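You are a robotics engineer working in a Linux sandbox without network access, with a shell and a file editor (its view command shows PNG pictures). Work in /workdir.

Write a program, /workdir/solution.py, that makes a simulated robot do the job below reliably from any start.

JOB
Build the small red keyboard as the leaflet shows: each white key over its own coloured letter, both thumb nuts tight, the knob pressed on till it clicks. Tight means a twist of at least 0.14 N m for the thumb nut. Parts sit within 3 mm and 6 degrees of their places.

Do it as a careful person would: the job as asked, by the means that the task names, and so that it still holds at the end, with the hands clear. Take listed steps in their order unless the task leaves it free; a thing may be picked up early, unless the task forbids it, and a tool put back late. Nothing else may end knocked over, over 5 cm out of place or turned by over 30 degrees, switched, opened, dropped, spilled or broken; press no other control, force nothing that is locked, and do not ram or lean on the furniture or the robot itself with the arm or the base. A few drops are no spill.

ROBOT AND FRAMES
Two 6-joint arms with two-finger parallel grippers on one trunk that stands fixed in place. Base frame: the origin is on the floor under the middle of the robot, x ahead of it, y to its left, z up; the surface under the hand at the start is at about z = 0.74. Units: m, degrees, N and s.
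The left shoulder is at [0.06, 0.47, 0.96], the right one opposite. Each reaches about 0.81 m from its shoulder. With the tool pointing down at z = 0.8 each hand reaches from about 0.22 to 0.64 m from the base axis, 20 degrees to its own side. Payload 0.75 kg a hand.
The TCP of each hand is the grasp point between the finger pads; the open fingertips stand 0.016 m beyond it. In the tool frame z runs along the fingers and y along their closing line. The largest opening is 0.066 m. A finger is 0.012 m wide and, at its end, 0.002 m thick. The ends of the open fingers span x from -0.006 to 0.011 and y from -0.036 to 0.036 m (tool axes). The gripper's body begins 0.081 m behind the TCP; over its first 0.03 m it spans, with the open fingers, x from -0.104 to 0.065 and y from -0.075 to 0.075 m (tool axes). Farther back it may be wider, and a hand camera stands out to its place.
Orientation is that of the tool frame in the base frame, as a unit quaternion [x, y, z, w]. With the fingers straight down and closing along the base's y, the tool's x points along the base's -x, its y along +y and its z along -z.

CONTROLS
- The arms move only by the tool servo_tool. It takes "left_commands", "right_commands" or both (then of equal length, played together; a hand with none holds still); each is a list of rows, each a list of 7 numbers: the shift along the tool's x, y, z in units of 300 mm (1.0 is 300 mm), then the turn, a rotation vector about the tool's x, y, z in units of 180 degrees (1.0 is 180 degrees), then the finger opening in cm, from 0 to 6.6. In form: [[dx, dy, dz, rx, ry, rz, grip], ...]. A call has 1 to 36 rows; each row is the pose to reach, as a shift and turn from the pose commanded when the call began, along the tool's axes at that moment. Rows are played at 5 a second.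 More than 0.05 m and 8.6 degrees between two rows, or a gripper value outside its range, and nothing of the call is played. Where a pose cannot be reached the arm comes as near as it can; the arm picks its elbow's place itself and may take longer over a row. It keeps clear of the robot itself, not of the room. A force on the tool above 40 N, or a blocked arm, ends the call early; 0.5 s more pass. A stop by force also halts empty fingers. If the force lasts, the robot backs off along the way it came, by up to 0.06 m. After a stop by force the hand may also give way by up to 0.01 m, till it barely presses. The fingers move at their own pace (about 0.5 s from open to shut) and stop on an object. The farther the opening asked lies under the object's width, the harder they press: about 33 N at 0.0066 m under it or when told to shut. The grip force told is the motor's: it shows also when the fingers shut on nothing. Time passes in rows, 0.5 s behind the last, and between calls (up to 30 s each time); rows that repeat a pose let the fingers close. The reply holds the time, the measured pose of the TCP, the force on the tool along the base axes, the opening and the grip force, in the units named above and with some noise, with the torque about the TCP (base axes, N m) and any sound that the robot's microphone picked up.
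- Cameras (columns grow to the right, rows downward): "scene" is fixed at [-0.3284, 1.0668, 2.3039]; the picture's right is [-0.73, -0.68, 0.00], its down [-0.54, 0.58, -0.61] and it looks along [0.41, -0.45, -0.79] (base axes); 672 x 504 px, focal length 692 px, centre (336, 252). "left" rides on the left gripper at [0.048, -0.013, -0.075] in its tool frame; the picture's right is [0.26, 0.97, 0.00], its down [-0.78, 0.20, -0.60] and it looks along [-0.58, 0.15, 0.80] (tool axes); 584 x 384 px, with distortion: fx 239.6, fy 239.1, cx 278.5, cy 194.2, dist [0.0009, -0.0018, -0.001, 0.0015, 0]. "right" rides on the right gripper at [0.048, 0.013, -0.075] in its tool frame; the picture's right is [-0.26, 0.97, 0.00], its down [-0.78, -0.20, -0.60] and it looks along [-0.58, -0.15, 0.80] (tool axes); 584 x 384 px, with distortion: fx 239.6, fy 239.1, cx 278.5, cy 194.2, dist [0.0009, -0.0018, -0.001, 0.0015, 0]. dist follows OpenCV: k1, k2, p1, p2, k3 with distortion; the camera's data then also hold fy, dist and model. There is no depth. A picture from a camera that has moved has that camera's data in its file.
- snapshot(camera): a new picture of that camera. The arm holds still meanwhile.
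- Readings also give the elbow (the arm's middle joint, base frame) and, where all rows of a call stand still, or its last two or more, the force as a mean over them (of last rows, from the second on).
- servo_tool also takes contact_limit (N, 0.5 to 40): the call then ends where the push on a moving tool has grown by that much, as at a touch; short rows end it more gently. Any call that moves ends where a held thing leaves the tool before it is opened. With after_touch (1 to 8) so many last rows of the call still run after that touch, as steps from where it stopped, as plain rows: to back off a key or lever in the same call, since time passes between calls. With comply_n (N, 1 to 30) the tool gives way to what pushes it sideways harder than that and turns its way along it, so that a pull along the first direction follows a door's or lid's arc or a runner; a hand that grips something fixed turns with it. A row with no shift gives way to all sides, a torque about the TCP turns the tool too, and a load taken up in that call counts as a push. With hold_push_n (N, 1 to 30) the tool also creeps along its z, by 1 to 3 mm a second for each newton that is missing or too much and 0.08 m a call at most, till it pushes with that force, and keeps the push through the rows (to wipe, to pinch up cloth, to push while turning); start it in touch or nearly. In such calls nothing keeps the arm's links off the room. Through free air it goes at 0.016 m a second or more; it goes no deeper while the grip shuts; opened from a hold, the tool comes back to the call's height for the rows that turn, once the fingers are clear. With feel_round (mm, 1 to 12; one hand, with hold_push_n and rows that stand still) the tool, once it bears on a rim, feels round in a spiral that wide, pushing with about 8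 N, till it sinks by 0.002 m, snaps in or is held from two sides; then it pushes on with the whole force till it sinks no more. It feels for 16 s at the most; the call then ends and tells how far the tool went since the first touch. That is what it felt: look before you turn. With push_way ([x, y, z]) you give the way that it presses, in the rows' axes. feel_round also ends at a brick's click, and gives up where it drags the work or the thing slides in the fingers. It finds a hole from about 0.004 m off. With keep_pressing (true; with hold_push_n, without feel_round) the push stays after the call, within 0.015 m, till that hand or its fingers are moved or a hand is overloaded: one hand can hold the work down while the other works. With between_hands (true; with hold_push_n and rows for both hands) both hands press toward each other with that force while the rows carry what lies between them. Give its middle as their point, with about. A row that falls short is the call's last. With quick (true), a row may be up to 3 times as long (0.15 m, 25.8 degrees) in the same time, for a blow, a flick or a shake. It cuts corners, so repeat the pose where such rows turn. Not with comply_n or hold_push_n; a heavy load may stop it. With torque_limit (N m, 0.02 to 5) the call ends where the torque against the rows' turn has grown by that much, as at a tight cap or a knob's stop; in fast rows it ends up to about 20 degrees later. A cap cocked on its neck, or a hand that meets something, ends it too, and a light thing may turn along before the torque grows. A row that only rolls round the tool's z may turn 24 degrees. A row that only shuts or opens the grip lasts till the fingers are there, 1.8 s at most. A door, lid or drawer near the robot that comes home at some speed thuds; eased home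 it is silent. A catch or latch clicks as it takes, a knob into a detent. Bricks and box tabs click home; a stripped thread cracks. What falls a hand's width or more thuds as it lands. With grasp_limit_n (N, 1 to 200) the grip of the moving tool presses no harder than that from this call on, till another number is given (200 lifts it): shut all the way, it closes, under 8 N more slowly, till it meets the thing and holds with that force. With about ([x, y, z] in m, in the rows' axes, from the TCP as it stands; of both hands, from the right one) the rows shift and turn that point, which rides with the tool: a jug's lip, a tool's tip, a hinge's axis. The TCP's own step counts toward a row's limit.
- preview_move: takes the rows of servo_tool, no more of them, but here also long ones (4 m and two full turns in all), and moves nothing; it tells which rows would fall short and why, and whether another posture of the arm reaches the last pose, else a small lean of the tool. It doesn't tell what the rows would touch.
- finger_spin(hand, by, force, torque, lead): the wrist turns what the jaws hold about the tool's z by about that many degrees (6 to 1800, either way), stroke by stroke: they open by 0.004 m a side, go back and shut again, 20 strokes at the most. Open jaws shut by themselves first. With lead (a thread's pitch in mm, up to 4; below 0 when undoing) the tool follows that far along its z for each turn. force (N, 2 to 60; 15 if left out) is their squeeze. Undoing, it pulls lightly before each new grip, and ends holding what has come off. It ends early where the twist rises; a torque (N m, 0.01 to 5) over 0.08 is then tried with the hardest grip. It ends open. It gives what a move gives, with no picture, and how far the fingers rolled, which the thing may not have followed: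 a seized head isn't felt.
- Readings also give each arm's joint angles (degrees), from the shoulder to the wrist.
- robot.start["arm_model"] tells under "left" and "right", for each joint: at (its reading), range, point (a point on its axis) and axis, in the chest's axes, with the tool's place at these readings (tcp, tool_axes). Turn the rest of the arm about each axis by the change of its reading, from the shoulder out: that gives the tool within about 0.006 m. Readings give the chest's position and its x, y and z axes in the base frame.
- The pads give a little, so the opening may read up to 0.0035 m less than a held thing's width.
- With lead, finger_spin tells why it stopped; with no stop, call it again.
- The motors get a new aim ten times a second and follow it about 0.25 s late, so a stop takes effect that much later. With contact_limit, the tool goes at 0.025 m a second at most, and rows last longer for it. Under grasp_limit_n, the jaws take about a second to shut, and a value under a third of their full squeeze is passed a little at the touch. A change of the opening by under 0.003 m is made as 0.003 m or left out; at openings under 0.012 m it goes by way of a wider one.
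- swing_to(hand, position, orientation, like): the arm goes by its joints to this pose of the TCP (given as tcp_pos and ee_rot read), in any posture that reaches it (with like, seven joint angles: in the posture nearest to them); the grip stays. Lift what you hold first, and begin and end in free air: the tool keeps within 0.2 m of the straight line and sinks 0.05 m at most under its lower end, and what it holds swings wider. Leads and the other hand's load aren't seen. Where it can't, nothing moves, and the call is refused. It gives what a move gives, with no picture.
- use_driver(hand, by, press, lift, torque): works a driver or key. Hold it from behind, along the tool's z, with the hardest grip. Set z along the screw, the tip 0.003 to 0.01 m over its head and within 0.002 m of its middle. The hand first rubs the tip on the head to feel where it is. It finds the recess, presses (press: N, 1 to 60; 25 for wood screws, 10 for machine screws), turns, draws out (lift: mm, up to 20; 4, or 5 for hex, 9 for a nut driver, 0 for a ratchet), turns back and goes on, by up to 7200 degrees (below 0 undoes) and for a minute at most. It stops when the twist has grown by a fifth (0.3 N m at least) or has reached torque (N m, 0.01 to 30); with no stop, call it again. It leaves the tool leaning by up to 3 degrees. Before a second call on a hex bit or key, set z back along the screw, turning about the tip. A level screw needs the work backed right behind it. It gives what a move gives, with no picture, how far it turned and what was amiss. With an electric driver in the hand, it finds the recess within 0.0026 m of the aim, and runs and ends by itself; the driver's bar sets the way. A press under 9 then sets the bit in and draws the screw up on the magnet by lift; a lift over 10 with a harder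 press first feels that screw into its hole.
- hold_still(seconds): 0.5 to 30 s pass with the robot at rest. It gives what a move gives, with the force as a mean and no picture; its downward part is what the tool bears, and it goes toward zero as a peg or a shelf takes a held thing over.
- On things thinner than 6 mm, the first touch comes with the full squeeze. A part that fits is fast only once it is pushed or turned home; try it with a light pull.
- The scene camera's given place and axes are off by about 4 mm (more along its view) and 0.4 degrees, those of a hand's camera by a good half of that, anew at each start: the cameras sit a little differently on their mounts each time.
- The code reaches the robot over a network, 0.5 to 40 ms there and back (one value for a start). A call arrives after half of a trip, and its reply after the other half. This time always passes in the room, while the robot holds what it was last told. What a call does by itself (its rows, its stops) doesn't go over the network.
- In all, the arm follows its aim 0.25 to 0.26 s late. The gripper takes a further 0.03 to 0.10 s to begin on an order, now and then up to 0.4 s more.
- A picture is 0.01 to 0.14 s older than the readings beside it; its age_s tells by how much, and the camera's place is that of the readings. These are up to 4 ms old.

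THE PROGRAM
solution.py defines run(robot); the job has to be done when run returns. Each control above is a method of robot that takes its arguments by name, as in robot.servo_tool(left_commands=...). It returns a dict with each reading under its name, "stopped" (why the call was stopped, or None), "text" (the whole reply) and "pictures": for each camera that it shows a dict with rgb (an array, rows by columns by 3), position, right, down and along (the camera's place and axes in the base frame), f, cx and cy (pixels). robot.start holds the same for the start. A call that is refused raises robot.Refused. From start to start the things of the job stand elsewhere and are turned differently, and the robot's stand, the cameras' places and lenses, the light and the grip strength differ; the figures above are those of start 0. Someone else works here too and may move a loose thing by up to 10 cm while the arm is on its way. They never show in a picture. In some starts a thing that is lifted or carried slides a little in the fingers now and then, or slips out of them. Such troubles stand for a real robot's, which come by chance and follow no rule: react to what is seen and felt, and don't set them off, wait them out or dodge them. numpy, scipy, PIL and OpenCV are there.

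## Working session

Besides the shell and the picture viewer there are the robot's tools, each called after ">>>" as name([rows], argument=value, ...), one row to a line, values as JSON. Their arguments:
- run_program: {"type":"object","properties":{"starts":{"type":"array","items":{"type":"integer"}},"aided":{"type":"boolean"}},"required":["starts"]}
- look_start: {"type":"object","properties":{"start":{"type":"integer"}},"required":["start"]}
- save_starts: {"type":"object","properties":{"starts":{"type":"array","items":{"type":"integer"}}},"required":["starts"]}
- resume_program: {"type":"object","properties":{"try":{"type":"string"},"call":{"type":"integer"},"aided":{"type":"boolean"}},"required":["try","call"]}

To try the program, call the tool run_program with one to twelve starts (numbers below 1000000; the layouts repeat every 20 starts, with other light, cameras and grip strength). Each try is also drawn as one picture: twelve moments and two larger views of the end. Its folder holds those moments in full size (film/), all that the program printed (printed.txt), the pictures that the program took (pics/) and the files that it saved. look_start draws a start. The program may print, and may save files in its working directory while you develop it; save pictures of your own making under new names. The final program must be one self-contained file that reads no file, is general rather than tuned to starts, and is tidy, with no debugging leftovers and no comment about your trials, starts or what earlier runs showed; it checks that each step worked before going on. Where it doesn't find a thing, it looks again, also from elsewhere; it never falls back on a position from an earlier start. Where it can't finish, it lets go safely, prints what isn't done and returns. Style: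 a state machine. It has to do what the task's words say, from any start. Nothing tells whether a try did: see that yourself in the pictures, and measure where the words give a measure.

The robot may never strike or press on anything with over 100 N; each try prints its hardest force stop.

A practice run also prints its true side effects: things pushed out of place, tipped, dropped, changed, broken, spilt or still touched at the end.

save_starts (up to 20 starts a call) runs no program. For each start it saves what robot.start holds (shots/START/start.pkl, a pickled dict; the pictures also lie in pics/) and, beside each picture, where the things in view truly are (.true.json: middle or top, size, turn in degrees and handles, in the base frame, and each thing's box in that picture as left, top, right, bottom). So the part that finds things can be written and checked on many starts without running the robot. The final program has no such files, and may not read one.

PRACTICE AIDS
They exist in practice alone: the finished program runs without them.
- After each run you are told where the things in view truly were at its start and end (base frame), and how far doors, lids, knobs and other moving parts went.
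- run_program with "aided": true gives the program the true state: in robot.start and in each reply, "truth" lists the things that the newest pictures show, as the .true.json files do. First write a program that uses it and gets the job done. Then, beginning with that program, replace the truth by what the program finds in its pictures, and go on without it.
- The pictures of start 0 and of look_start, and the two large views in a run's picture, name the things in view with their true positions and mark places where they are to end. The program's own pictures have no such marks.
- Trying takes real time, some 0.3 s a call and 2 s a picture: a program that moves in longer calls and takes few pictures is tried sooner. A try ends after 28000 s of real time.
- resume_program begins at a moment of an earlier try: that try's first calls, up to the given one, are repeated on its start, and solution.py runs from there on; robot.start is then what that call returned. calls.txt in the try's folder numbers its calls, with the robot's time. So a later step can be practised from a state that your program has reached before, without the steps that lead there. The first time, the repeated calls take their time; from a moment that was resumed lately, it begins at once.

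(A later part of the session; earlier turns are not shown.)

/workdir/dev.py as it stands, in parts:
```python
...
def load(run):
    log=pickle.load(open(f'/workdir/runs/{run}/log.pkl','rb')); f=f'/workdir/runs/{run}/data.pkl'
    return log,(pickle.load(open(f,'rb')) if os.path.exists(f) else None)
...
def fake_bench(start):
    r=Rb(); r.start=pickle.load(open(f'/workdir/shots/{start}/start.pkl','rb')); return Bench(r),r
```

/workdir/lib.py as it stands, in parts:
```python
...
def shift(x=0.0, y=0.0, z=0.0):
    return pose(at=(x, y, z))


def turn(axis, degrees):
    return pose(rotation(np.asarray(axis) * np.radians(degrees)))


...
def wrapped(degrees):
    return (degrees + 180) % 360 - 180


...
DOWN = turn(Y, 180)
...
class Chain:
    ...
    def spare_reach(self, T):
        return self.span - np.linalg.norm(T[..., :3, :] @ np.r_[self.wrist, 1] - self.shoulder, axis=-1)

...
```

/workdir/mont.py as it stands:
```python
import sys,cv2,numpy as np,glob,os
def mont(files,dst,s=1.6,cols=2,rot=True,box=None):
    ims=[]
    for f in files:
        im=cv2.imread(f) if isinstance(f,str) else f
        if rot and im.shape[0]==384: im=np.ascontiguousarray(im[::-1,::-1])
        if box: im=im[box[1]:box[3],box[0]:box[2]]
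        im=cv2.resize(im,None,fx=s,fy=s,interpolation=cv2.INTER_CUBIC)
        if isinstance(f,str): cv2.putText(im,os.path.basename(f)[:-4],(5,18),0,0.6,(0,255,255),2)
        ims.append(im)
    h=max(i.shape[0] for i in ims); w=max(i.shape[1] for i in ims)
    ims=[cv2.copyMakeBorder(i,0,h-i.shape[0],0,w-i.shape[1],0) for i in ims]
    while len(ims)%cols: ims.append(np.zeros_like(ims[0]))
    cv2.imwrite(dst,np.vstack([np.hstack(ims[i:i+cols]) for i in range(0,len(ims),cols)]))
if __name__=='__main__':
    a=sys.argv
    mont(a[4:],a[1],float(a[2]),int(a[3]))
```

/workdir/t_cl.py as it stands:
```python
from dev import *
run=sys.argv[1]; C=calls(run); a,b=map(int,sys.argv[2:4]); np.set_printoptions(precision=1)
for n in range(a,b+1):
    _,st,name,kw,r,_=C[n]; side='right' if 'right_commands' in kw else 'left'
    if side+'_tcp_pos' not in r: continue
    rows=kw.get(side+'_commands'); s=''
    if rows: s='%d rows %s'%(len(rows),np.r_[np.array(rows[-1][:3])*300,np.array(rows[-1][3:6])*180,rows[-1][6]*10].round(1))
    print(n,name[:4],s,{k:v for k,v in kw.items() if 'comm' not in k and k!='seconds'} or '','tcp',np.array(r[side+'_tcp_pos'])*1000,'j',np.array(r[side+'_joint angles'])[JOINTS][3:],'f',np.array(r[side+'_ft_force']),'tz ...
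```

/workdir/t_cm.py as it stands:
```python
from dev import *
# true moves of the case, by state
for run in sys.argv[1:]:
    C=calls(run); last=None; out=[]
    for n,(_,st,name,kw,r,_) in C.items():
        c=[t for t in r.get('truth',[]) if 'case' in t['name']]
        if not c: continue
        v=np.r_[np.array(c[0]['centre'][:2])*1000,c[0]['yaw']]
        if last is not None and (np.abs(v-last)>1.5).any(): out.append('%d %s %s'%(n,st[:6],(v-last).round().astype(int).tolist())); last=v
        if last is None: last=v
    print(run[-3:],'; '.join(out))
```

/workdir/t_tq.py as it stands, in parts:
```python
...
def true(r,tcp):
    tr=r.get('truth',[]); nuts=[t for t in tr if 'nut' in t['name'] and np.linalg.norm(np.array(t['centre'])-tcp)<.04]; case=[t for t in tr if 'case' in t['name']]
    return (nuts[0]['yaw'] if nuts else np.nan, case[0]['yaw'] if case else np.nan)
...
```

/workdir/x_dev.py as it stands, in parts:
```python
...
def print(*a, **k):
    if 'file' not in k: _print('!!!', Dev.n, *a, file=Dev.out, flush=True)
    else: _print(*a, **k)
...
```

```bash
cd /workdir; export OMP_NUM_THREADS=1 OPENBLAS_NUM_THREADS=1; python t_cm.py 031_start158; python t_cl.py 031_start158 319 350; cat t_tq.py; cat x_dev.py
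```

```text
158 341 run_do [-2, 1, 1]; 345 tighte [21, -19, 7]
319 serv 9 rows [ 0.1 -0.6 -1.3  0.1  0.2  0.2  0. ]  tcp [490.9  70.2 816. ] j [ -0.2  78.1 125. ] f [-5.6  4.5  1.5] tz 0.10 gap 21.4 g 30 
320 serv 9 rows [ 0.1 -0.6 -1.3  0.2  0.1 -0.1  0. ]  tcp [492.6  69.9 819.6] j [ -0.1  78.  125.2] f [-0.2 -0.4  2.5] tz 0.08 gap 21.4 g 30 
321 serv 9 rows [ 0.   0.3  0.6 -0.  -0.1  0.1  0. ]  tcp [491.6  69.6 817.3] j [ -0.2  77.7 125. ] f [ 1.1 -0.4  1.7] tz 0.08 gap 21.4 g 31 
322 serv 8 rows [ 1.5  1.4  6.7  0.  -0.1 -0.4  0. ]  tcp [491.3  69.8 813.1] j [ -0.2  76.8 125.3] f [-1.6  1.   5.6] tz -0.05 gap 21.4 g 30 
323 serv 36 rows [  0.   0.   0.   0.   0. 285.   0.] {'torque_limit': 0.1} tcp [493.2  71.  812.2] j [  -0.4   77.3 -159.3] f [ 8.5 -7.6  5.7] tz 0.11 gap 21.2 g 30 
324 hold   tcp [493.1  71.  812.2] j [  -0.4   77.3 -159.3] f [ 5.7 -5.2  5.5] tz 0.08 gap 21.2 g 30 
326 serv 3 rows [ 0.  0.  0.  0.  0.  0. 40.]  tcp [492.7  70.7 812. ] j [  -0.2   77.2 -159.3] f [-1.9  0.9  2. ] tz 0.04 gap 40.3 g 0 
327 serv 14 rows [   0.     0.     0.     0.     0.  -284.3   40. ]  tcp [490.8  71.9 808. ] j [ -0.1  77.  124.3] f [-4.6  3.6  0.5] tz -0.09 gap 40.3 g 0 
328 serv 7 rows [  3.7  -3.5 -14.    1.5   0.5  -0.1  40. ]  tcp [493.4  71.1 812.2] j [ -0.5  77.3 125.2] f [-2.8  4.5 -2.5] tz 0.00 gap 40.3 g 0 
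329 serv 2 rows [-3.8  1.   6.3 -0.8 -0.4 -0.2 40. ]  tcp [492.9  71.5 811.8] j [ -0.5  77.4 125.2] f [ 2.5 -1.4 -1.1] tz 0.02 gap 40.3 g 0 
330 serv 3 rows [0. 0. 0. 0. 0. 0. 0.]  tcp [492.2  71.4 810.7] j [ -0.4  77.  125.2] f [ 11.6 -10.7   0.8] tz 0.05 gap 21.8 g 30 
331 serv 36 rows [  0.   0.   0.   0.   0. 285.   0.] {'torque_limit': 0.07} tcp [491.7  71.4 809.9] j [  -0.6   77.5 -159.5] f [ 9.2 -8.9  1.2] tz 0.16 gap 21.4 g 29 
332 serv 3 rows [ 0.  0.  0.  0.  0.  0. 40.]  tcp [492.   71.3 810. ] j [  -0.6   77.4 -159.6] f [-2.4  1.2 -1.1] tz 0.10 gap 40.5 g 0 
333 serv 14 rows [   0.     0.     0.     0.     0.  -284.6   40. ]  tcp [492.8  71.  811.2] j [ -0.6  77.4 124.6] f [-1.9  0.7 -0.9] tz -0.06 gap 40.5 g 0 
334 serv 3 rows [0. 0. 0. 0. 0. 0. 0.]  tcp [492.2  70.5 810.8] j [ -0.5  77.2 124.6] f [ 10.2 -11.    1.8] tz 0.04 gap 21.8 g 30 
335 serv 36 rows [  0.   0.   0.   0.   0. 285.   0.] {'torque_limit': 0.07} tcp [492.7  71.1 809.9] j [  -0.6   77.  -159.8] f [ 11.8 -12.1   0.9] tz 0.10 gap 21.8 g 30 
336 serv 3 rows [ 0.  0.  0.  0.  0.  0. 40.]  tcp [492.3  71.6 812.5] j [  -0.6   77.6 -160.3] f [ 2.7 -3.2 -0.2] tz 0.02 gap 39.8 g 0 
337 serv 14 rows [   0.     0.     0.     0.     0.  -285.3   40. ]  tcp [493.9  70.6 811.7] j [ -0.7  77.  124.7] f [ 7.  -7.6 -0.4] tz -0.09 gap 39.8 g 0 
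338 serv 4 rows [-0.4  1.6 -1.8  0.1 -0.1 -0.1 40. ]  tcp [490.9  73.3 806.3] j [ -0.7  76.8 124.9] f [ 13.4 -13.1  -2. ] tz -0.09 gap 39.8 g 0 
339 serv 2 rows [-0.8  0.3  5.9 -0.2 -0.2  0.3 40. ]  tcp [490.6  74.  804.9] j [ -0.7  76.6 124.9] f [-0.9  0.7 -1.3] tz 0.06 gap 39.8 g 0 
340 serv 3 rows [0. 0. 0. 0. 0. 0. 0.]  tcp [491.2  74.2 805.1] j [ -0.7  76.5 124.9] f [-0.3 -0.5  0.3] tz 0.07 gap 21.8 g 30 
341 serv 36 rows [  0.   0.   0.   0.   0. 285.   0.] {'torque_limit': 0.07} tcp [490.9  74.9 805.9] j [ -0.7  76.8 123.6] f [-13.2  12.2  -0.1] tz -0.13 gap 21.4 g 30 STOP
342 serv 3 rows [ 0.  0.  0.  0.  0.  0. 40.]  tcp [492.2  73.6 805.6] j [ -0.7  76.3 124.2] f [ 6.8 -6.5  0.6] tz -0.09 gap 40.5 g 0 
343 hold   tcp [492.1  73.6 805.5] j [ -0.7  76.3 124.2] f [ 6.7 -5.2 -0.2] tz -0.04 gap 40.5 g 0 
345 serv 12 rows [  0.    0.    0.    0.    0.  234.2  40. ]  tcp [495.6  85.6 805.1] j [  -1.2   77.8 -109.1] f [1.5 1.2 6.2] tz 0.26 gap 38.3 g 0 
346 serv 16 rows [-6.9  4.4 -8.4 -1.   0.4  0.2 40. ]  tcp [494.8  85.9 805.2] j [  -1.3   77.1 -108.8] f [-4.3  9.  -0.5] tz 0.16 gap 39.1 g 0 
347 serv 2 rows [10.2 -8.   6.8  1.3 -0.  -1.9 40. ]  tcp [494.9  86.  805.2] j [  -1.3   77.  -108.8] f [ 3.3 -1.6  2.1] tz 0.03 gap 39.2 g 0 
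348 serv 3 rows [0. 0. 0. 0. 0. 0. 0.]  tcp [494.   82.4 805.3] j [  -1.1   76.6 -108.4] f [-2.3  2.3 -1.5] tz -0.11 gap 0.0 g 22 
349 serv 3 rows [ 0.  0.  0.  0.  0.  0. 10.]  tcp [494.1  82.1 805.4] j [  -1.1   76.5 -108.4] f [ 1.6 -1.7  0.2] tz 0.05 gap 10.1 g 0 
350 serv 5 rows [ -0.5   5.1 -54.6  -1.4   0.3  -0.2  10. ]  tcp [492.   77.3 848. ] j [  -1.1   82.1 -108. ] f [ 1.6 -0.9 -4.2] tz -0.08 gap 10.1 g 0 
from dev import *
# tightening strokes with the true turn of the nut against the case
def true(r,tcp):
    tr=r.get('truth',[]); nuts=[t for t in tr if 'nut' in t['name'] and np.linalg.norm(np.array(t['centre'])-tcp)<.04]; case=[t for t in tr if 'case' in t['name']]
    return (nuts[0]['yaw'] if nuts else np.nan, case[0]['yaw'] if case else np.nan)
for run in sys.argv[1:]:
    C=calls(run); out=[]
    for n,(_,st,name,kw,r,*_) in C.items():
        if st in('tighten','run_down') and 'torque_limit' in kw and (st=='tighten' or r['stopped']) and n+2 in C:
            p=C[n-1][4]; tcp=np.array(p['left_tcp_pos']); a,b=true(C[n-2][4],tcp),true(C[n+2][4],tcp)
            out.append('%s%s%.0f° n%.0f c%.0f T%.2f%s'%('\n [%d] '%n if st=='run_down' else '','*' if r['stopped'] else '',p['left_joint angles'][6]-r['left_joint angles'][6],wrapped(a[0]-b[0]),wrapped(a[1]-b[1]),r['left_wrist_torque'][2],' LOST' if r['left_finger_gap']<.017 else ''))
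            g=p['left_grip_force']
    if out: print(run,'grip',g,' | '.join(out))
# development harness: logs, light records of pictures, saved states
import pickle, time, traceback, sys, types, copy, functools, os
np.set_printoptions(precision=1, suppress=True, linewidth=170)
RESUME = RESUME_PATH
ONLY = ONLY_KINDS
class Dev: n = 0; state = ''; looks = []; out = open('dev.txt', 'w'); builder = None; calls = []
def log(*a): print(*a, file=Dev.out, flush=True)
def tw(T): t = to_twist(T); return np.r_[t[:3], np.degrees(t[3:])]
class Recorder:
    def __init__(s, robot): s.robot, s.start, s.Refused = robot, robot.start, robot.Refused
    def __getattr__(s, name):
        if name.startswith('__'): raise AttributeError(name)
        def call(**kw):
            t = time.time(); r = getattr(s.robot, name)(**kw); Dev.n += 1
            Dev.calls.append((Dev.n, Dev.state, name, kw, {k: v for k, v in r.items() if k not in ('pictures', 'text')}, time.time() - t))
            if r.get('heard') or r.get('stopped'): log('      [%d]' % Dev.n, r.get('heard', ''), (r.get('stopped') or '')[:130])
            return r
        return call
    def __reduce__(s): return (str, ('robot',))
def share_module():
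    mod = types.ModuleType(__name__); mod.__dict__.update(globals()); sys.modules[__name__] = mod
def _get(s): d = dict(s.__dict__); d['rgb'] = s.rgb.astype('u1'); return d
def _set(s, d): s.__dict__.update(d); s.rgb = d['rgb'].astype('f4')
Picture.__getstate__, Picture.__setstate__ = _get, _set
def wrap(cls, name, before=None, after=None):
    f = getattr(cls, name) if cls else globals()[name]
    @functools.wraps(f)
    def g(*a, **k):
        m = before(*a, **k) if before else None
        r = f(*a, **k)
        if after: after(m, r, *a, **k)
        return r
    setattr(cls, name, g) if cls else globals().__setitem__(name, g)
def note_look(m, p, arm):
    B = Dev.builder.bench
    Dev.looks.append(dict(n=Dev.n, state=Dev.state, side=arm.side, camera=p.camera, tool=p.tool, gap=arm.gap, case=B.case.pose, things=[(t.kind, t.pose, t.seat is not None) for t in B.things], part=Dev.builder.part and (Dev.builder.part.kind, Dev.builder.part.pose)))
wrap(Arm, 'look', after=note_look)
def enter(name):
    def before(b):
        Dev.state = name
        if name in ('choose', 'draw_near', 'search', 'survey', 'recover', 'run_down', 'tighten', 'thread', 'press', 'finish', 'align', 'find_nut'):
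            share_module(); c = copy.copy(b); c.pictures = None; c.bench = copy.copy(b.bench); c.resume = b.resume.__name__
            if name != 'survey': c.bench.sightings = []
            pickle.dump((c, name), open(f'state_{Dev.n}.pkl', 'wb'))
        log('%d %s%s' % (Dev.n, name.upper(), ' ' + b.step.name if name == 'choose' and b.steps else ''))
    return before
for _n in [n for n in 'calibrate survey draw_near search choose inspect pick hand_over set_down align insert check press thread find_nut run_down tighten recover give_up finish review regrip'.split() if hasattr(Builder, n)]: wrap(Builder, _n, enter(_n))
def note_plan(m, pl, b, part):
    if pl is None: return log('    no plan', part.kind, part.middle)
    log('    plan', part.kind, part.middle, 'tilt %.0f' % degrees_between(part.pose[:3, 2], Z), pl.arm.side, 'cost %.1f' % pl.cost, 'tips', apply(pl.grasp.tool, TIP), 'pitch %.0f' % degrees_between(pl.grasp.tool[:3, 2], -Z), 'open %.0f' % pl.grasp.opening, '' if pl.rest is None else 'rest %s tilt %.0f' % (pl.rest[:3, 3], degrees_between(pl.rest[:3, 2], Z)))
wrap(Builder, 'plan_for', after=note_plan)
wrap(Arm, 'settle', lambda *a: Dev.n, lambda m, r, arm, T, g, tol: log('    settle %d calls %.2f' % (Dev.n - m, arm.off(T, g))))
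wrap(Arm, 'grip', after=lambda m, r, arm, o, **k: o == 0 and Dev.state == 'pick' and log('    gap %.1f' % arm.gap, 'at', tw(inverse(Dev.builder.part.pose @ Dev.builder.plan.grasp.tool) @ arm.tool)))
def note_fit(m, f, pictures, body, guess, *a, **k):
    who = sys._getframe(2).f_code.co_name
    who = 'see_load' if who == 'fitted' and sys._getframe(3).f_code.co_name == 'see_load' and 'found' not in sys._getframe(3).f_locals else who
    if who in ('see_load', 'follow_case', 'seen_in_seat', 'hand_over'): log('    [%d] %s %.2f/%d' % (Dev.n, who, f.score, f.extent), tw(inverse(guess) @ f.pose))
wrap(None, 'fit', after=note_fit)
def note_part(m, f, pictures, kind, guess, *a, **k):
    if sys._getframe(2).f_code.co_name == 'pick': log('    [%d] hover %.2f/%d' % (Dev.n, f.score, f.extent), tw(inverse(guess) @ f.pose))
wrap(None, 'fit_part', after=note_part)
def note_reading(m, f, pictures, thing, scene, doubting):
    if sys._getframe(2).f_code.co_name == 'inspect' and doubting: log('    [%d] seen %.2f/%d' % (Dev.n, f.score, f.extent), tw(inverse(thing.pose) @ f.pose))
wrap(None, 'best_reading', after=note_reading)
wrap(Builder, 'see_load', after=lambda m, r, b, arm: log('    held', r, tw(inverse(b.plan.grasp.tool) @ inverse(arm.held))))
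wrap(Builder, 'off_seat', after=lambda m, r, *a: log('    off seat', np.array(r)))
wrap(Builder, 'stroke', None, lambda m, r, b, *a: log('    [%d] stroke' % Dev.n, np.array(a), 'turned %.0f' % (a[0] - np.degrees(b.bench.left.joints[5])), r, 'tips', apply(inverse(b.bench.case.pose @ b.step.seat) @ b.bench.left.tool, TIP)))
wrap(Bench, 'take_stock', lambda B, *a: list(B.things), lambda m, r, B, *a: log('    stock', len(B.things), [(t.kind, t.middle.round().astype(int).tolist(), int(degrees_between(t.pose[:3, 2], Z))) for t in B.things if t not in m]))
wrap(Bench, 'revise', lambda B, *a: list(B.things), lambda m, r, B, *a: log('    forgot', [t.kind for t in m if t not in B.things]))
wrap(Bench, 'sight_keys', after=lambda m, r, B, *a: log('    offsets', [np.degrees(x.offsets) for x in B.arms], len(B.sightings)))
_print = print
def print(*a, **k):
    if 'file' not in k: _print('!!!', Dev.n, *a, file=Dev.out, flush=True)
    else: _print(*a, **k)
def run(robot):
    rec = Recorder(robot); t = time.time(); c = time.process_time()
    try:
        if RESUME:
            share_module(); b, name = pickle.load(open('/workdir/runs/' + RESUME, 'rb')); Dev.n = int(RESUME.split('_')[-1][:-4])
            b.robot = rec; b.resume = getattr(b, b.resume); b.steps = [s for s in STEPS if s.name in [q.name for q in b.steps]]; b.failed = []; b.__dict__.setdefault('misses', 0)
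            for a in b.bench.arms: a.robot = rec; a.read(robot.start)
            b.calibrate = getattr(b, name)
        else:
            b = Builder(rec); b.steps = [s for s in b.steps if ONLY is None or s.kind in ONLY]
        Dev.builder = b; b.run()
    except BaseException: log(traceback.format_exc()); _print(traceback.format_exc()[-500:])
    finally:
        pickle.dump(Dev.looks, open('looks.pkl', 'wb')); pickle.dump(Dev.calls, open('calls.pkl', 'wb'))
        _print('sim %.0f' % Dev.calls[-1][4].get('time_s', 0), 'calls', Dev.n, 'real %.0f cpu %.0f' % (time.time() - t, time.process_time() - c), 'left', len(b.steps), 'troubles', open('dev.txt').read().count('!!!') - 1)
```

```bash
cd /workdir; export OMP_NUM_THREADS=1 OPENBLAS_NUM_THREADS=1; cat src/25_parts.py | sed -n 1,94p; for r in runs/031_*; do echo $r; grep stroke $r/dev.txt | sed 's/.*tips//' | tr -d '[]' | awk '{printf "%.0f,%.0f,%.1f ", $1,$2,$3}'; echo; done; python t_cm.py $(cd runs; ls -d 031_*); python t_tq.py $(cd runs; ls -d 031_*)
```

```text
# ---------------------------------------------------------------------------
# The kit. In the case's frame x runs along the key row, y to the rear and z up
# from the table. A part's frame has the same axes when the part is in place.
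# ---------------------------------------------------------------------------

TABLE, BOARD = 740.0, 6.0
BED, DECK = 15.5, 35.7
PIN_ROW, STUD_SPAN, SHAFT = 36.5, 108.0, (50.0, 75.5)
NOTES = ('C', 'D', 'E', 'F', 'G', 'A', 'B', "C'")
WHITE_PLACES = dict(zip(NOTES, (np.arange(8) - 3.5) * 23.5))
BLACK_PLACES = (-73.1, -44.4, -2.6, 23.5, 49.6)
HEAD = 11.1
TAILS = {'C': (-HEAD, 1.8), 'D': (-7.1, 7.1), 'E': (-1.8, HEAD), 'F': (-HEAD, 1.8),
         'G': (-7.1, 4.45), 'A': (-4.45, 7.1), 'B': (-1.8, HEAD), "C'": (-HEAD, HEAD)}


def case_body():
    pieces = [box(-119.5, 119.5, -97.2, 97.2, 0, 15.1, 'lacquer', edges=None),
              box(-95.2, 95.2, -89.5, 49.5, 14, BED, 'felt', edges=None),
              box(-95.25, 95.25, -97.2, -89.5, 14, 21, 'lacquer'),
              box(-95.25, 95.25, 49.5, 97.1, 14, DECK, 'lacquer'),
              box(-119.15, -95.25, -97.2, 96.3, 15.1, DECK, 'walnut'),
              box(95.25, 119.15, -97.2, 96.3, 15.1, DECK, 'walnut'),
              cone(*SHAFT, 39, 48.2, 2.9, 2.9, 'steel', 12),
              Piece(circle(0, 0, DECK, 5.45, 6), circle(0, 0, 39, 5.45, 6), 'steel').moved(shift(*SHAFT) @ turn(Z, 30))]
    pieces += [cone(x, PIN_ROW, DECK, 57.5, 2.4, 2.4, 'steel', 12) for x in (-STUD_SPAN, STUD_SPAN)]
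    pieces += [spot(x, -73.6, BED, 8.6, note) for note, x in WHITE_PLACES.items()]
    pieces += [spot(-84.1 + 5.02 * i, 61.35 + 5.02 * j, 35.9, 1.2, 'hole', 6) for i in range(10) for j in range(6)]
    return Body(pieces, relief=28)


def white_key_body(note):
    left, right = TAILS[note]
    return Body([box(-HEAD, HEAD, -67.5, -19.5, 0, 20, 'ivory'), box(left, right, -19.5, 67.5, 0, 20, 'ivory'),
                 spot(0, -53.5, 20, 8.5, note), square_spot((left + right) / 2, 56.5, 20, 1.9, 'hole')])


def black_key_body():
    return Body([box(-5.7, 5.7, -42.6, 42.2, 0, 20, 'ebony'), square_spot(0, 31.5, 20, 1.9, 'hole'),
                 Piece(rectangle(-5.7, 5.7, -42.6, 18.6, 20), rectangle(-5.15, 5.15, -37, 18.6, 31.1), 'ebony')], relief=3)


def rail_body():
    return Body([box(-10.8, 10.8, -118.9, 118.9, 0, 14, 'walnut')]
                + [spot(0, y, 14, 2.95, 'hole', 12) for y in (-STUD_SPAN, STUD_SPAN)])


def nut_body():
    return Body([cone(0, 0, 3.1, 13, 11.4, 11.4, 'brass'), cone(0, 0, 0, 3.1, 4.7, 4.7, 'brass', 12),
                 spot(0, 0, 13, 2.45, 'hole', 12)], relief=4)


def knob_body():
    return Body([cone(0, 0, 2, 19.6, 10.4, 9.5, 'ivory'), cone(0, 0, 0, 2, 12.9, 12.9, 'ivory')], relief=7)


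BODIES = {'case': case_body(), 'board': Body([box(-145, 145, -102.2, 102.2, 1, BOARD, 'board')], relief=0),
          'black': black_key_body(), 'rail': rail_body(), 'nut': nut_body(), 'knob': knob_body(),
          **{note: white_key_body(note) for note in NOTES}}

ROUND = ('nut', 'knob')


class Thing:
    """Something on the table, and where it is believed to be; a built-in part has a seat in the case."""

    def __init__(self, kind, T):
        self.kind, self.pose, self.seat = kind, T, None

    @property
    def body(self):
        return BODIES[self.kind]

    @property
    def middle(self):
        return apply(self.pose, self.body.centre)

    @property
    def top(self):
        return apply(self.pose, self.body.corners)[:, 2].max()

    def overlaps(self, other):
        return any(a.body.depth_inside(apply(inverse(a.pose) @ b.pose, b.body.core)).max() > 0
                   for a, b in ((self, other), (other, self)))


def scene_of(things):
    return [(thing.body, thing.pose) for thing in things]


def levelled(T):
    return shift(*T[:2, 3], TABLE) @ turn(Z, heading(T[:3, 0]))


runs/031_start140
1,-2,4.5 -1,-2,4.5 -0,-0,4.2 -2,-2,4.1 -1,-1,4.0 -2,-1,4.0 -4,-2,4.0 2,-2,3.2 3,1,4.8 2,2,5.7 0,3,5.8 -1,2,5.3 -4,-2,3.5 -0,-0,3.4 0,-0,2.9 -0,-2,2.8 -0,-1,3.9 -1,-2,3.9 1,-1,4.2 1,-2,4.5 -1,-2,1.8 1,-2,3.2 3,1,5.7 2,2,5.9 0,2,5.1 -5,-1,1.5 
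runs/031_start142
0,1,5.4 0,-0,5.2 -0,0,4.8 -1,0,4.5 0,-0,4.6 -0,0,4.6 -1,-1,4.5 2,-3,2.1 3,-0,5.0 2,2,5.9 0,0,5.9 -1,2,5.0 -5,-2,2.5 0,3,4.8 -0,2,4.1 -1,-1,3.0 -1,-0,4.1 -0,0,4.0 -1,-1,3.4 -1,-0,3.5 1,-2,1.2 1,-2,2.6 4,-1,8.2 4,3,7.9 -1,1,1.2 -4,1,1.2 
runs/031_start143
-1,-2,4.5 -1,-2,4.1 -1,-2,3.8 0,-1,3.7 -1,-0,3.8 -1,-1,3.5 -1,-1,3.4 1,-3,3.5 2,0,5.2 4,2,4.7 1,2,4.8 -1,2,4.9 -3,-1,3.4 -1,-1,3.0 -0,-1,4.5 -0,-1,4.3 -0,-1,3.9 -0,-1,3.6 -0,-0,3.5 -1,0,3.2 -0,-3,1.3 4,-1,6.9 4,-0,5.7 1,2,5.9 0,3,3.3 -5,2,1.2 
runs/031_start144
-0,-0,4.4 -1,-2,3.4 0,-1,3.3 -0,0,3.3 -0,0,3.1 -1,-0,4.0 -3,1,4.6 1,-2,2.2 2,-2,5.5 4,1,5.7 1,2,5.1 -1,1,4.0 -3,-1,3.2 -0,-1,3.8 -1,-2,2.9 -0,1,6.6 -1,-2,2.4 0,2,4.2 1,2,3.8 -0,1,4.9 0,-3,3.1 3,-2,4.8 3,-0,6.1 2,1,5.0 -0,2,3.2 -3,-1,0.5 
runs/031_start147
-0,-3,5.3 -0,1,5.1 -1,2,5.1 -1,1,5.2 -2,0,5.1 -2,0,4.9 -2,-1,4.9 1,-1,3.5 1,-0,4.9 2,2,5.2 0,3,5.7 -1,2,5.6 -3,-0,3.4 0,-0,5.8 0,-1,5.7 -1,-1,5.2 -0,-2,5.1 -0,-2,5.0 1,-0,4.7 -1,-1,4.5 -0,-3,1.5 1,-2,3.8 1,-0,5.4 1,1,5.8 -1,4,5.7 -3,-0,2.4 
runs/031_start152
0,0,3.8 -1,1,3.8 -0,0,3.4 0,0,4.2 -1,1,4.0 -1,0,3.9 -1,0,3.8 1,-2,2.8 2,-0,4.6 1,0,4.6 -0,2,5.3 -3,2,5.3 -3,-3,2.9 1,0,3.8 -1,-1,3.7 0,-1,3.3 0,-0,2.8 -0,-2,2.9 -0,-0,2.9 -0,-0,3.5 -0,-3,1.6 3,-3,3.8 2,0,6.7 2,2,5.5 -0,2,4.3 -1,-0,2.7 -3,-2,1.7 
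runs/031_start154
0,-1,3.7 -1,-1,4.0 0,-1,3.7 -1,-1,3.8 -1,1,4.6 -1,0,4.3 -2,-1,4.3 0,-2,4.4 3,-1,4.0 3,1,4.4 1,2,5.2 -2,2,4.6 -2,-1,3.0 0,-0,4.2 -0,-1,3.5 -0,-1,3.6 -1,-1,3.2 -0,-1,3.2 1,1,2.9 -0,-1,2.2 1,-3,1.6 2,-1,3.3 3,-1,5.9 2,1,6.3 0,2,6.1 -4,1,2.7 
runs/031_start158
0,0,5.3 -0,0,5.2 -0,1,5.0 -0,1,4.5 -1,1,4.2 -0,-2,3.7 -1,-1,3.3 1,-1,1.2 3,0,5.2 2,2,5.1 1,2,5.6 -1,2,3.5 -3,-1,0.6 0,-0,4.4 -0,0,6.9 -2,0,0.0 
140 221 run_do [-1, 2, 0]
142 354 tighte [-2, 1, 0]
143 
144 227 tighte [-1, 2, 0]; 368 tighte [2, -2, 0]
147 198 run_do [0, 2, 0]
152 186 run_do [1, 2, 0]; 318 run_do [-2, 0, 0]
154 182 run_do [-1, 2, 0]; 338 tighte [-2, 0, 0]
158 341 run_do [-2, 1, 1]; 345 tighte [21, -19, 7]
031_start140 grip 28.8 
 [226] *182° n176 c0 T-0.21 | 14° n8 c0 T0.19 | 14° n9 c0 T0.32 | 15° n1 c0 T0.10 | 14° n4 c0 T0.39 | *18° n1 c0 T-0.03 | 11° n1 c0 T0.20 | 
 [346] *174° nnan c0 T-0.21 | 14° nnan c0 T0.15 | 14° nnan c0 T0.33 | 14° nnan c0 T0.23 | 14° nnan c1 T0.27 | *9° nnan c-1 T-0.27 | 11° nnan c1 T0.17
031_start142 grip 32.9 
 [186] *186° n-171 c0 T-0.24 | 14° n3 c0 T0.28 | 14° n4 c0 T0.26 | 13° n3 c0 T0.45 | 14° n1 c0 T0.23 | *2° n0 c0 T-0.03 | 11° n0 c0 T0.31 | 
 [317] *196° nnan c0 T-0.17 | 14° nnan c0 T0.30 | 14° nnan c0 T0.34 | 14° nnan c0 T0.32 | 14° nnan c0 T0.21 | *4° nnan c0 T-0.10 | 12° nnan c1 T0.15
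031_start143 grip 29.8 
 [196] *189° n-169 c0 T-0.20 | 14° n3 c0 T0.11 | 13° n13 c0 T0.35 | 14° n1 c0 T0.24 | 14° n2 c0 T0.36 | *11° n0 c0 T-0.14 | 12° n1 c0 T0.23 | 
 [326] *196° n-161 c0 T-0.19 | 14° n9 c0 T0.26 | 14° n2 c-1 T0.38 | 14° n1 c1 T0.22 | 14° n4 c0 T0.39 | *17° n1 c0 T-0.26 | 11° n1 c0 T0.35
031_start144 grip 32.8 
 [220] *197° n-177 c0 T-0.25 | 14° n12 c0 T0.30 | 15° n1 c0 T0.17 | 14° n3 c0 T0.31 | 14° n1 c0 T0.38 | *1° n0 c0 T-0.23 | 11° n2 c0 T0.35 | 
 [355] *190° nnan c0 T-0.22 | 14° nnan c0 T0.21 | 14° nnan c0 T0.32 | 15° nnan c0 T0.25 | 14° nnan c0 T0.22 | *6° nnan c0 T-0.10 | 12° nnan c0 T0.25
031_start147 grip 31.0 
 [203] *191° n-167 c0 T-0.31 | 14° n1 c0 T0.24 | 14° n8 c0 T0.32 | 14° n0 c0 T0.29 | 15° n1 c0 T0.19 | *7° n1 c0 T-0.05 | 12° n0 c0 T0.13 | 
 [329] *185° nnan c0 T-0.16 | 14° nnan c0 T0.36 | 14° nnan c0 T0.30 | 14° nnan c0 T0.34 | 14° nnan c1 T0.18 | *1° nnan c-1 T-0.20 | 11° nnan c1 T0.30
031_start152 grip 33.1 
 [199] *276° n-89 c0 T-0.21 | 14° n14 c0 T0.33 | 14° n1 c0 T0.28 | 14° n4 c0 T0.29 | 14° n3 c0 T0.37 | *2° n0 c0 T-0.31 | 11° n2 c0 T0.42 | 
 [328] *187° n-179 c0 T-0.24 | 14° n14 c0 T0.34 | 14° n1 c0 T0.28 | 14° n3 c0 T0.32 | 14° n3 c0 T0.41 | 23° n1 c0 T0.37 | *1° n0 c0 T-0.14 | 11° n2 c0 T0.41
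031_start154 grip 23.3 
 [187] *173° n171 c0 T-0.19 | 15° n6 c0 T0.13 | 14° n10 c0 T0.33 | 15° n0 c0 T0.25 | 14° n1 c0 T0.22 | *9° n1 c0 T-0.20 | 12° n0 c0 T0.10 | 
 [319] *196° nnan c0 T-0.25 | 14° nnan c0 T0.20 | 14° nnan c0 T0.28 | 15° nnan c0 T0.16 | 15° nnan c0 T0.23 | *15° nnan c0 T-0.17 | 12° nnan c0 T0.21
031_start158 grip 29.7 
 [226] *188° n-172 c0 T-0.25 | 14° n1 c0 T0.25 | 15° n8 c0 T0.21 | 14° n0 c0 T0.25 | 14° n1 c0 T0.22 | *6° n1 c0 T-0.15 | 11° n0 c-1 T0.25 | 
 [341] *1° nnan c0 T-0.13
```

```bash
cd /workdir; export OMP_NUM_THREADS=1 OPENBLAS_NUM_THREADS=1; cat dev.py; cat t_cm.py; cat mkd.sh; ls runs | sed 's/_start.*//' | uniq -c | tr '\n' ' '; ls shots | tr '\n' ' '; python t_cm.py $(cd runs; ls -d 02[3-9]_* 030_*) 2>&1 | cut -c1-200
```

```text
import glob,pickle,sys,time,json
_src=''.join(open(f).read() for f in sorted(glob.glob('/workdir/src/[0-9]*.py')))
open('/workdir/lib.py','w').write(_src)
from lib import *
np.set_printoptions(precision=2, suppress=True, linewidth=170)
from mont import mont
def read_camera(p): return pose(Rotation.from_matrix(np.array([p['right'],p['down'],p['along']]).T).as_matrix(),np.array(p['position'])*1000)
def read_tool(r,side): return pose(Rotation.from_quat(r[side+'_ee_rot']).as_matrix(),np.array(r[side+'_tcp_pos'])*1000)
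def mm(T): T=T.copy(); T[:3,3]*=1000; return T
def tw(T): t=to_twist(T); return np.r_[t[:3],np.degrees(t[3:])]
def draw(pic,things,others=(),s=2,gamma=0.75,box=None,label=None):
    im=cv2.resize(((np.clip(pic.rgb[...,::-1],0,255)/255)**gamma*255).astype('u1'),None,fx=s,fy=s,interpolation=cv2.INTER_CUBIC)
    for i,(b,T) in enumerate(things):
        e=Edges(pic,b,T,list(things[:i])+list(things[i+1:])+list(others),3)
        if not len(e.points): continue
        m,sure=attraction(e.places,e.strengths,0.8)
        for p,su in zip(e.pixels,sure):
            cv2.circle(im,tuple(int(round(x*16)) for x in (p+.5)*s-.5),int(8*s**.5),(0,255,0) if su>0.5 else (0,0,255),-1,cv2.LINE_AA,4)
    if pic.size[1]==384: im=np.ascontiguousarray(im[::-1,::-1])
    if box: im=np.ascontiguousarray(im[int(box[1]*s):int(box[3]*s),int(box[0]*s):int(box[2]*s)])
    if label is not None: cv2.putText(im,str(label),(5,20),0,0.6,(0,255,255),2)
    return im
def sheet(ims,name='v/a.png',cols=2): mont(ims,'/workdir/'+name,1,cols,rot=False)
def param_fit(make,par,items,iters=8,sig=2.0,verbose=True):
    """items: dicts with pics, T, prior, others, key. make(par,key)->Body. Joint fit of par and poses."""
    par=dict(par); names=list(par); p0=np.array([par[n] for n in names]); keys={it['key'] for it in items}
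    for k in range(iters):
        B={key:make(par,key) for key in keys}; dB={}
        for key in keys:
            d=[]
            for n in names:
                b=make({**par,n:par[n]+1e-4},key)
                d.append((b.points-B[key].points)/1e-4 if b.points.shape==B[key].points.shape else 0*B[key].points)
            dB[key]=np.array(d)
        H=np.eye(len(names))/sig**2; g=-(np.array([par[n] for n in names])-p0)/sig**2; sp=max(0.8,2.0*0.7**k); back=[]; sc=[]
        for it in items:
            it.setdefault('anchor',it['T']); A=np.zeros((6+len(names),)*2); b=np.zeros(6+len(names)); fo=ex=1e-9
            for pic in it['pics']:
                e=Edges(pic,B[it['key']],it['T'],it.get('others',()),np.ceil(2*sp+1))
                if not len(e.points): continue
                m,su=attraction(e.places,e.strengths,sp); J=e.jacobian(it['T']); J=np.c_[J,np.einsum('nj,pnj->np',J[:,:3],dB[it['key']][:,e.index])]
                w=e.weight*su/0.7**2; A+=J.T@(J*w[:,None]); b+=J.T@(w*m); fo+=e.weight@su; ex+=e.weight.sum()
            A[:6,:6]+=it['prior']; b[:6]-=it['prior']@to_twist(inverse(it['anchor'])@it['T']); Ai=np.linalg.inv(A[:6,:6])
            H+=A[6:,6:]-A[6:,:6]@Ai@A[:6,6:]; g+=b[6:]-A[6:,:6]@Ai@b[:6]; back.append((Ai,A[:6,6:],b[:6])); it['score']=fo/ex
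        d=np.linalg.solve(H,g)*1.3
        for n,x in zip(names,d): par[n]+=x
        for it,(Ai,A,b) in zip(items,back): it['T']=it['T']@from_twist(Ai@(b-A@d))
    sd=np.sqrt(np.diag(np.linalg.inv(H)))
    if verbose: print(' '.join('%s=%.2f(%.2f)'%(n,par[n],s) for n,s in zip(names,sd))); print('scores',np.array([it['score'] for it in items]))
    return par
def finger_blocks(gap,m=2.5):
    out=[]
    for sg in (1,-1):
        y=lambda a,b:sorted((sg*(gap/2+a),sg*(gap/2+b)))
        out.append(Piece(rectangle(-17-m,25+m,*y(2,27+m),-58),rectangle(3-m,12+m,*y(-m,2+m),16+m),'finger',edges=None))
        out.append(Piece(rectangle(-17-m,34,*y(3.5,27+m),-58),rectangle(0,31,*y(1.5,27+m),-38),'finger',edges=None))
        out.append(Piece(rectangle(-20,25,*y(4,27+m),-90),rectangle(-17-m,25,*y(4,27+m),-58),'finger',edges=None))
    return Body(out)
import os
class Rb: pass
def load(run):
    log=pickle.load(open(f'/workdir/runs/{run}/log.pkl','rb')); f=f'/workdir/runs/{run}/data.pkl'
    return log,(pickle.load(open(f,'rb')) if os.path.exists(f) else None)
def picture_of(log,d):
    data=list(log[d['i']][2]['pictures'].values())[0]
    p=Picture(data,d['camera'],[(finger_body(d['gap']),d['tool'])]); p.tool=d['tool']; return p
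sys.modules['<run_path>']=sys.modules['lib']
def survey(run):
    log,D=load(run); B=pickle.load(open(glob.glob(f'/workdir/runs/{run}/state_*.pkl')[0],'rb'))['B']
    P=[picture_of(log,d) for d in D if d['tag']=='survey']
    for p,d in zip(P,D): p.side=d['side']
    return log,B,P
def bgr(c,gamma=.75): return ((np.clip(c[...,::-1],0,255)/255)**gamma*255).astype('u1')
def _set(s, d): s.__dict__.update(d); s.rgb = d['rgb'].astype('f4')
Picture.__setstate__=_set
def state(run,k=-1): return pickle.load(open(sorted(glob.glob(f'/workdir/runs/{run}/state_*.pkl'),key=lambda f:int(f.split('_')[-1][:-4]))[k],'rb'))
def looks(run): return {d['n']:d for d in pickle.load(open(f'/workdir/runs/{run}/looks.pkl','rb'))}
def calls(run): return {c[0]:c for c in pickle.load(open(f'/workdir/runs/{run}/calls.pkl','rb'))}
def pic(run,n,L=None):
    L=L or looks(run); d=L[n]; fs=sorted(glob.glob(f'/workdir/runs/{run}/pics/*.png'),key=lambda f:int(os.path.basename(f).split('_')[0])); f=fs[list(L).index(n)-len(L)][:-4]; j=json.load(open(f+'.json')); j['rgb']=cv2.imread(f+'.png')[...,::-1]
    p=Picture(j,d['camera'],[(finger_body(d['gap']),d['tool'])]); p.tool=d['tool']; p.d=d; p.case=Thing('case',d['case']); p.things=[Thing(k,T) for k,T,s in d['things']]
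    for t,(k,T,s) in zip(p.things,d['things']): t.seat=inverse(d['case'])@T if s else None
    p.part=d['part'] and min([t for t in p.things if t.kind==d['part'][0]] or [Thing(*d['part'])],key=lambda t:np.linalg.norm(t.pose-d['part'][1])); return p
def raw_pic(run,n,L):
    fs=sorted(glob.glob(f'/workdir/runs/{run}/pics/*.png'),key=lambda f:int(os.path.basename(f).split('_')[0])); f=fs[list(L).index(n)-len(L)][:-4]; j=json.load(open(f+'.json')); j['rgb']=cv2.imread(f+'.png')[...,::-1]; return j
def fake_bench(start):
    r=Rb(); r.start=pickle.load(open(f'/workdir/shots/{start}/start.pkl','rb')); return Bench(r),r
from dev import *
# true moves of the case, by state
for run in sys.argv[1:]:
    C=calls(run); last=None; out=[]
    for n,(_,st,name,kw,r,_) in C.items():
        c=[t for t in r.get('truth',[]) if 'case' in t['name']]
        if not c: continue
        v=np.r_[np.array(c[0]['centre'][:2])*1000,c[0]['yaw']]
        if last is not None and (np.abs(v-last)>1.5).any(): out.append('%d %s %s'%(n,st[:6],(v-last).round().astype(int).tolist())); last=v
        if last is None: last=v
    print(run[-3:],'; '.join(out))
#!/bin/bash
# development build; optional argument: a saved state to resume from; ONLY="'rail','nut'" limits the steps
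cd /workdir; R=None; [ -n "$1" ] && R="'$1'"; O=None; [ -n "$ONLY" ] && O="($ONLY,)"; (cat src/[0-9]*.py; sed "s#RESUME_PATH#$R#; s#ONLY_KINDS#$O#" x_dev.py) > solution.py; python -c "import ast;ast.parse(open('solution.py').read())"; python -m pyflakes solution.py 2>/dev/null | head
      4 006       1 008       1 009       1 014       1 015       1 016       1 017       1 018       1 019       1 020       1 021      10 022      10 023      12 024       2 025       8 026       6 027       1 028      12 029       8 030       8 031 0 1 10 11 12 13 14 15 16 17 18 19 2 20 28 3 32 4 48 5 6 7 8 9 Traceback (most recent call last):
  File "/workdir/t_cm.py", line 4, in <module>
    C=calls(run); last=None; out=[]
  File "/workdir/dev.py", line 78, in calls
    def calls(run): return {c[0]:c for c in pickle.load(open(f'/workdir/runs/{run}/calls.pkl','rb'))}
                                                        ~~~~^^^^^^^^^^^^^^^^^^^^^^^^^^^^^^^^^^^^^^^
FileNotFoundError: [Errno 2] No such file or directory: '/workdir/runs/023_start0/calls.pkl'
```

```bash
cd /workdir; export OMP_NUM_THREADS=1 OPENBLAS_NUM_THREADS=1; python t_cm.py $(cd runs; ls */calls.pkl | sed 's#/calls.pkl##') 2>&1 | cut -c1-160 | awk 'NF>1'; cat > t_far.py <<'E'
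from dev import *
for s in range(20):
    B,r=fake_bench(s); tr=json.load(open(glob.glob(f'shots/{s}/pics/*scene*.true.json')[0]))
    tr=tr if isinstance(tr,list) else tr.get('things',tr)
    c=[t for t in tr if 'case' in t['name']][0]
    yaw=c['yaw']; yaw=wrapped(yaw+90); yaw=(yaw+45)%90-45-90
    T=shift(c['centre'][0]*1000,c['centre'][1]*1000,740)@turn(Z,yaw)
    print(s,np.round(T[:2,3]),round(yaw),'spare far stud z100 %.0f z56 %.0f knob %.0f'%tuple(B.left.chain.spare_reach(T@p@DOWN) for p in (shift(108,36.5,100),shift(108,36.5,71),shift(50,75.5,100))))
E
python t_far.py
```

```text
Traceback (most recent call last):
  File "/workdir/t_cm.py", line 5, in <module>
    for n,(_,st,name,kw,r,_) in C.items():
ValueError: not enough values to unpack (expected 6, got 5)
0 [418. 274.] -93 spare far stud z100 105 z56 109 knob 101
1 [373. 279.] -96 spare far stud z100 145 z56 149 knob 142
2 [439. 226.] -85 spare far stud z100 51 z56 54 knob 59
3 [376. 227.] -91 spare far stud z100 103 z56 106 knob 110
4 [445. 234.] -86 spare far stud z100 52 z56 56 knob 58
5 [456. 133.] -92 spare far stud z100 -18 z56 -15 knob -10
6 [393. 271.] -92 spare far stud z100 121 z56 125 knob 121
7 [406. 275.] -91 spare far stud z100 112 z56 116 knob 112
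8 [370. 186.] -94 spare far stud z100 80 z56 83 knob 89
9 [470. 335.] -88 spare far stud z100 89 z56 92 knob 80
10 [413. 280.] -90 spare far stud z100 109 z56 113 knob 108
11 [419. 270.] -91 spare far stud z100 99 z56 103 knob 98
12 [410. 290.] -91 spare far stud z100 118 z56 122 knob 116
13 [463. 230.] -90 spare far stud z100 40 z56 43 knob 41
14 [413. 280.] -90 spare far stud z100 109 z56 113 knob 108
15 [450. 228.] -89 spare far stud z100 47 z56 51 knob 50
16 [430. 284.] -87 spare far stud z100 95 z56 98 knob 95
17 [357. 331.] -88 spare far stud z100 181 z56 185 knob 180
18 [462. 185.] -94 spare far stud z100 16 z56 19 knob 17
19 [411. 279.] -92 spare far stud z100 112 z56 116 knob 110
```

```bash
cd /workdir; export OMP_NUM_THREADS=1 OPENBLAS_NUM_THREADS=1; sed -i 's/(_,st,name,kw,r,_)/(_,st,name,kw,r,*_)/' t_cm.py; python t_cm.py $(cd runs; ls */calls.pkl | sed 's#/calls.pkl##') 2>&1 | cut -c1-160 | awk 'NF>1'; grep -l 'DRAW_NEAR' runs/*/dev.txt | while read f; do grep -A3 DRAW_NEAR $f | grep -q settle && echo $f; done
```

```text
rt0 251 run_do [-6, 0, 3]; 257 tighte [1, -2, -1]; 258 tighte [2, -3, -1]; 273 pick [-4, 1, 2]; 274 align [0, 2, 1]; 275 align [8, 5, -4]; 276 align [2, 1, 0]; 
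rt2 207 run_do [-4, 1, 1]; 210 run_do [3, -4, -1]; 211 run_do [8, -9, -6]; 333 tighte [7, -2, -3]
rt3 275 run_do [-2, 1, 1]; 277 run_do [-5, 0, 2]; 386 run_do [9, -3, -4]; 394 run_do [2, 2, -1]
rt4 300 run_do [-4, 1, 2]; 303 run_do [1, -2, -1]; 304 run_do [4, -5, -2]; 305 run_do [4, 0, -2]; 337 pick [-3, 1, 2]; 338 align [-2, 0, 2]; 339 align [3, 3, -2
rt5 107 draw_n [-24, 6, 1]
rt6 214 run_do [-4, 1, 2]; 243 pick [-4, 0, 2]; 244 align [0, 2, 1]; 245 align [5, 1, -3]; 246 align [8, 3, -4]; 294 screw [-4, -1, 1]; 322 pick [-2, -1, 1]; 32
rt0 253 tighte [0, 2, 0]; 372 run_do [2, -1, 0]
rt2 256 run_do [-4, 1, 2]; 463 run_do [-3, 0, -2]; 466 tighte [1, -3, 1]; 467 tighte [4, -3, 2]; 486 tighte [-3, 2, -1]; 490 tighte [2, -3, 0]; 491 tighte [2, -
rt3 338 run_do [0, 2, 0]; 383 tighte [-2, 1, -1]
rt4 345 run_do [2, 0, 1]; 374 run_do [1, -2, 0]
rt7 236 run_do [-2, -1, 0]; 384 tighte [0, 2, 1]
100 597 recove [-6, 1, 2]
105 109 draw_n [-23, 6, 1]
106 557 recove [-6, 2, 2]; 790 recove [-3, 2, 1]
109 541 recove [-3, 1, 1]; 772 recove [-5, 1, 1]
116 484 recove [-3, 1, 2]
120 1425 thread [2, 0, -1]; 1431 run_do [-2, 0, -1]; 1522 tighte [-2, -1, -1]; 1527 tighte [-1, 2, 0]; 1555 tighte [-2, 0, -1]; 1560 tighte [1, -2, 1]; 1565 tig
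122 1419 thread [-2, 1, 0]; 1465 run_do [2, -1, 1]
123 983 recove [-6, 7, 4]; 1127 thread [-2, 2, 0]; 1130 recove [-2, 1, -1]
124 1087 run_do [0, 2, 0]; 1335 run_do [2, -1, 1]
127 1006 recove [-4, 3, 2]; 1296 run_do [-2, 0, 1]; 1431 tighte [-2, 1, 1]; 1437 tighte [2, -1, -1]; 1441 tighte [-2, 0, 1]; 1518 thread [-5, 3, -2]; 1521 threa
128 1176 tighte [-1, 2, 1]
131 1099 tighte [0, 2, 0]; 1274 tighte [-2, 0, -1]
140 221 run_do [-1, 2, 0]
142 354 tighte [-2, 1, 0]
144 227 tighte [-1, 2, 0]; 368 tighte [2, -2, 0]
147 198 run_do [0, 2, 0]
152 186 run_do [1, 2, 0]; 318 run_do [-2, 0, 0]
154 182 run_do [-1, 2, 0]; 338 tighte [-2, 0, 0]
158 341 run_do [-2, 1, 1]; 345 tighte [21, -19, 7]
runs/026_start5/dev.txt
runs/029_start105/dev.txt
```

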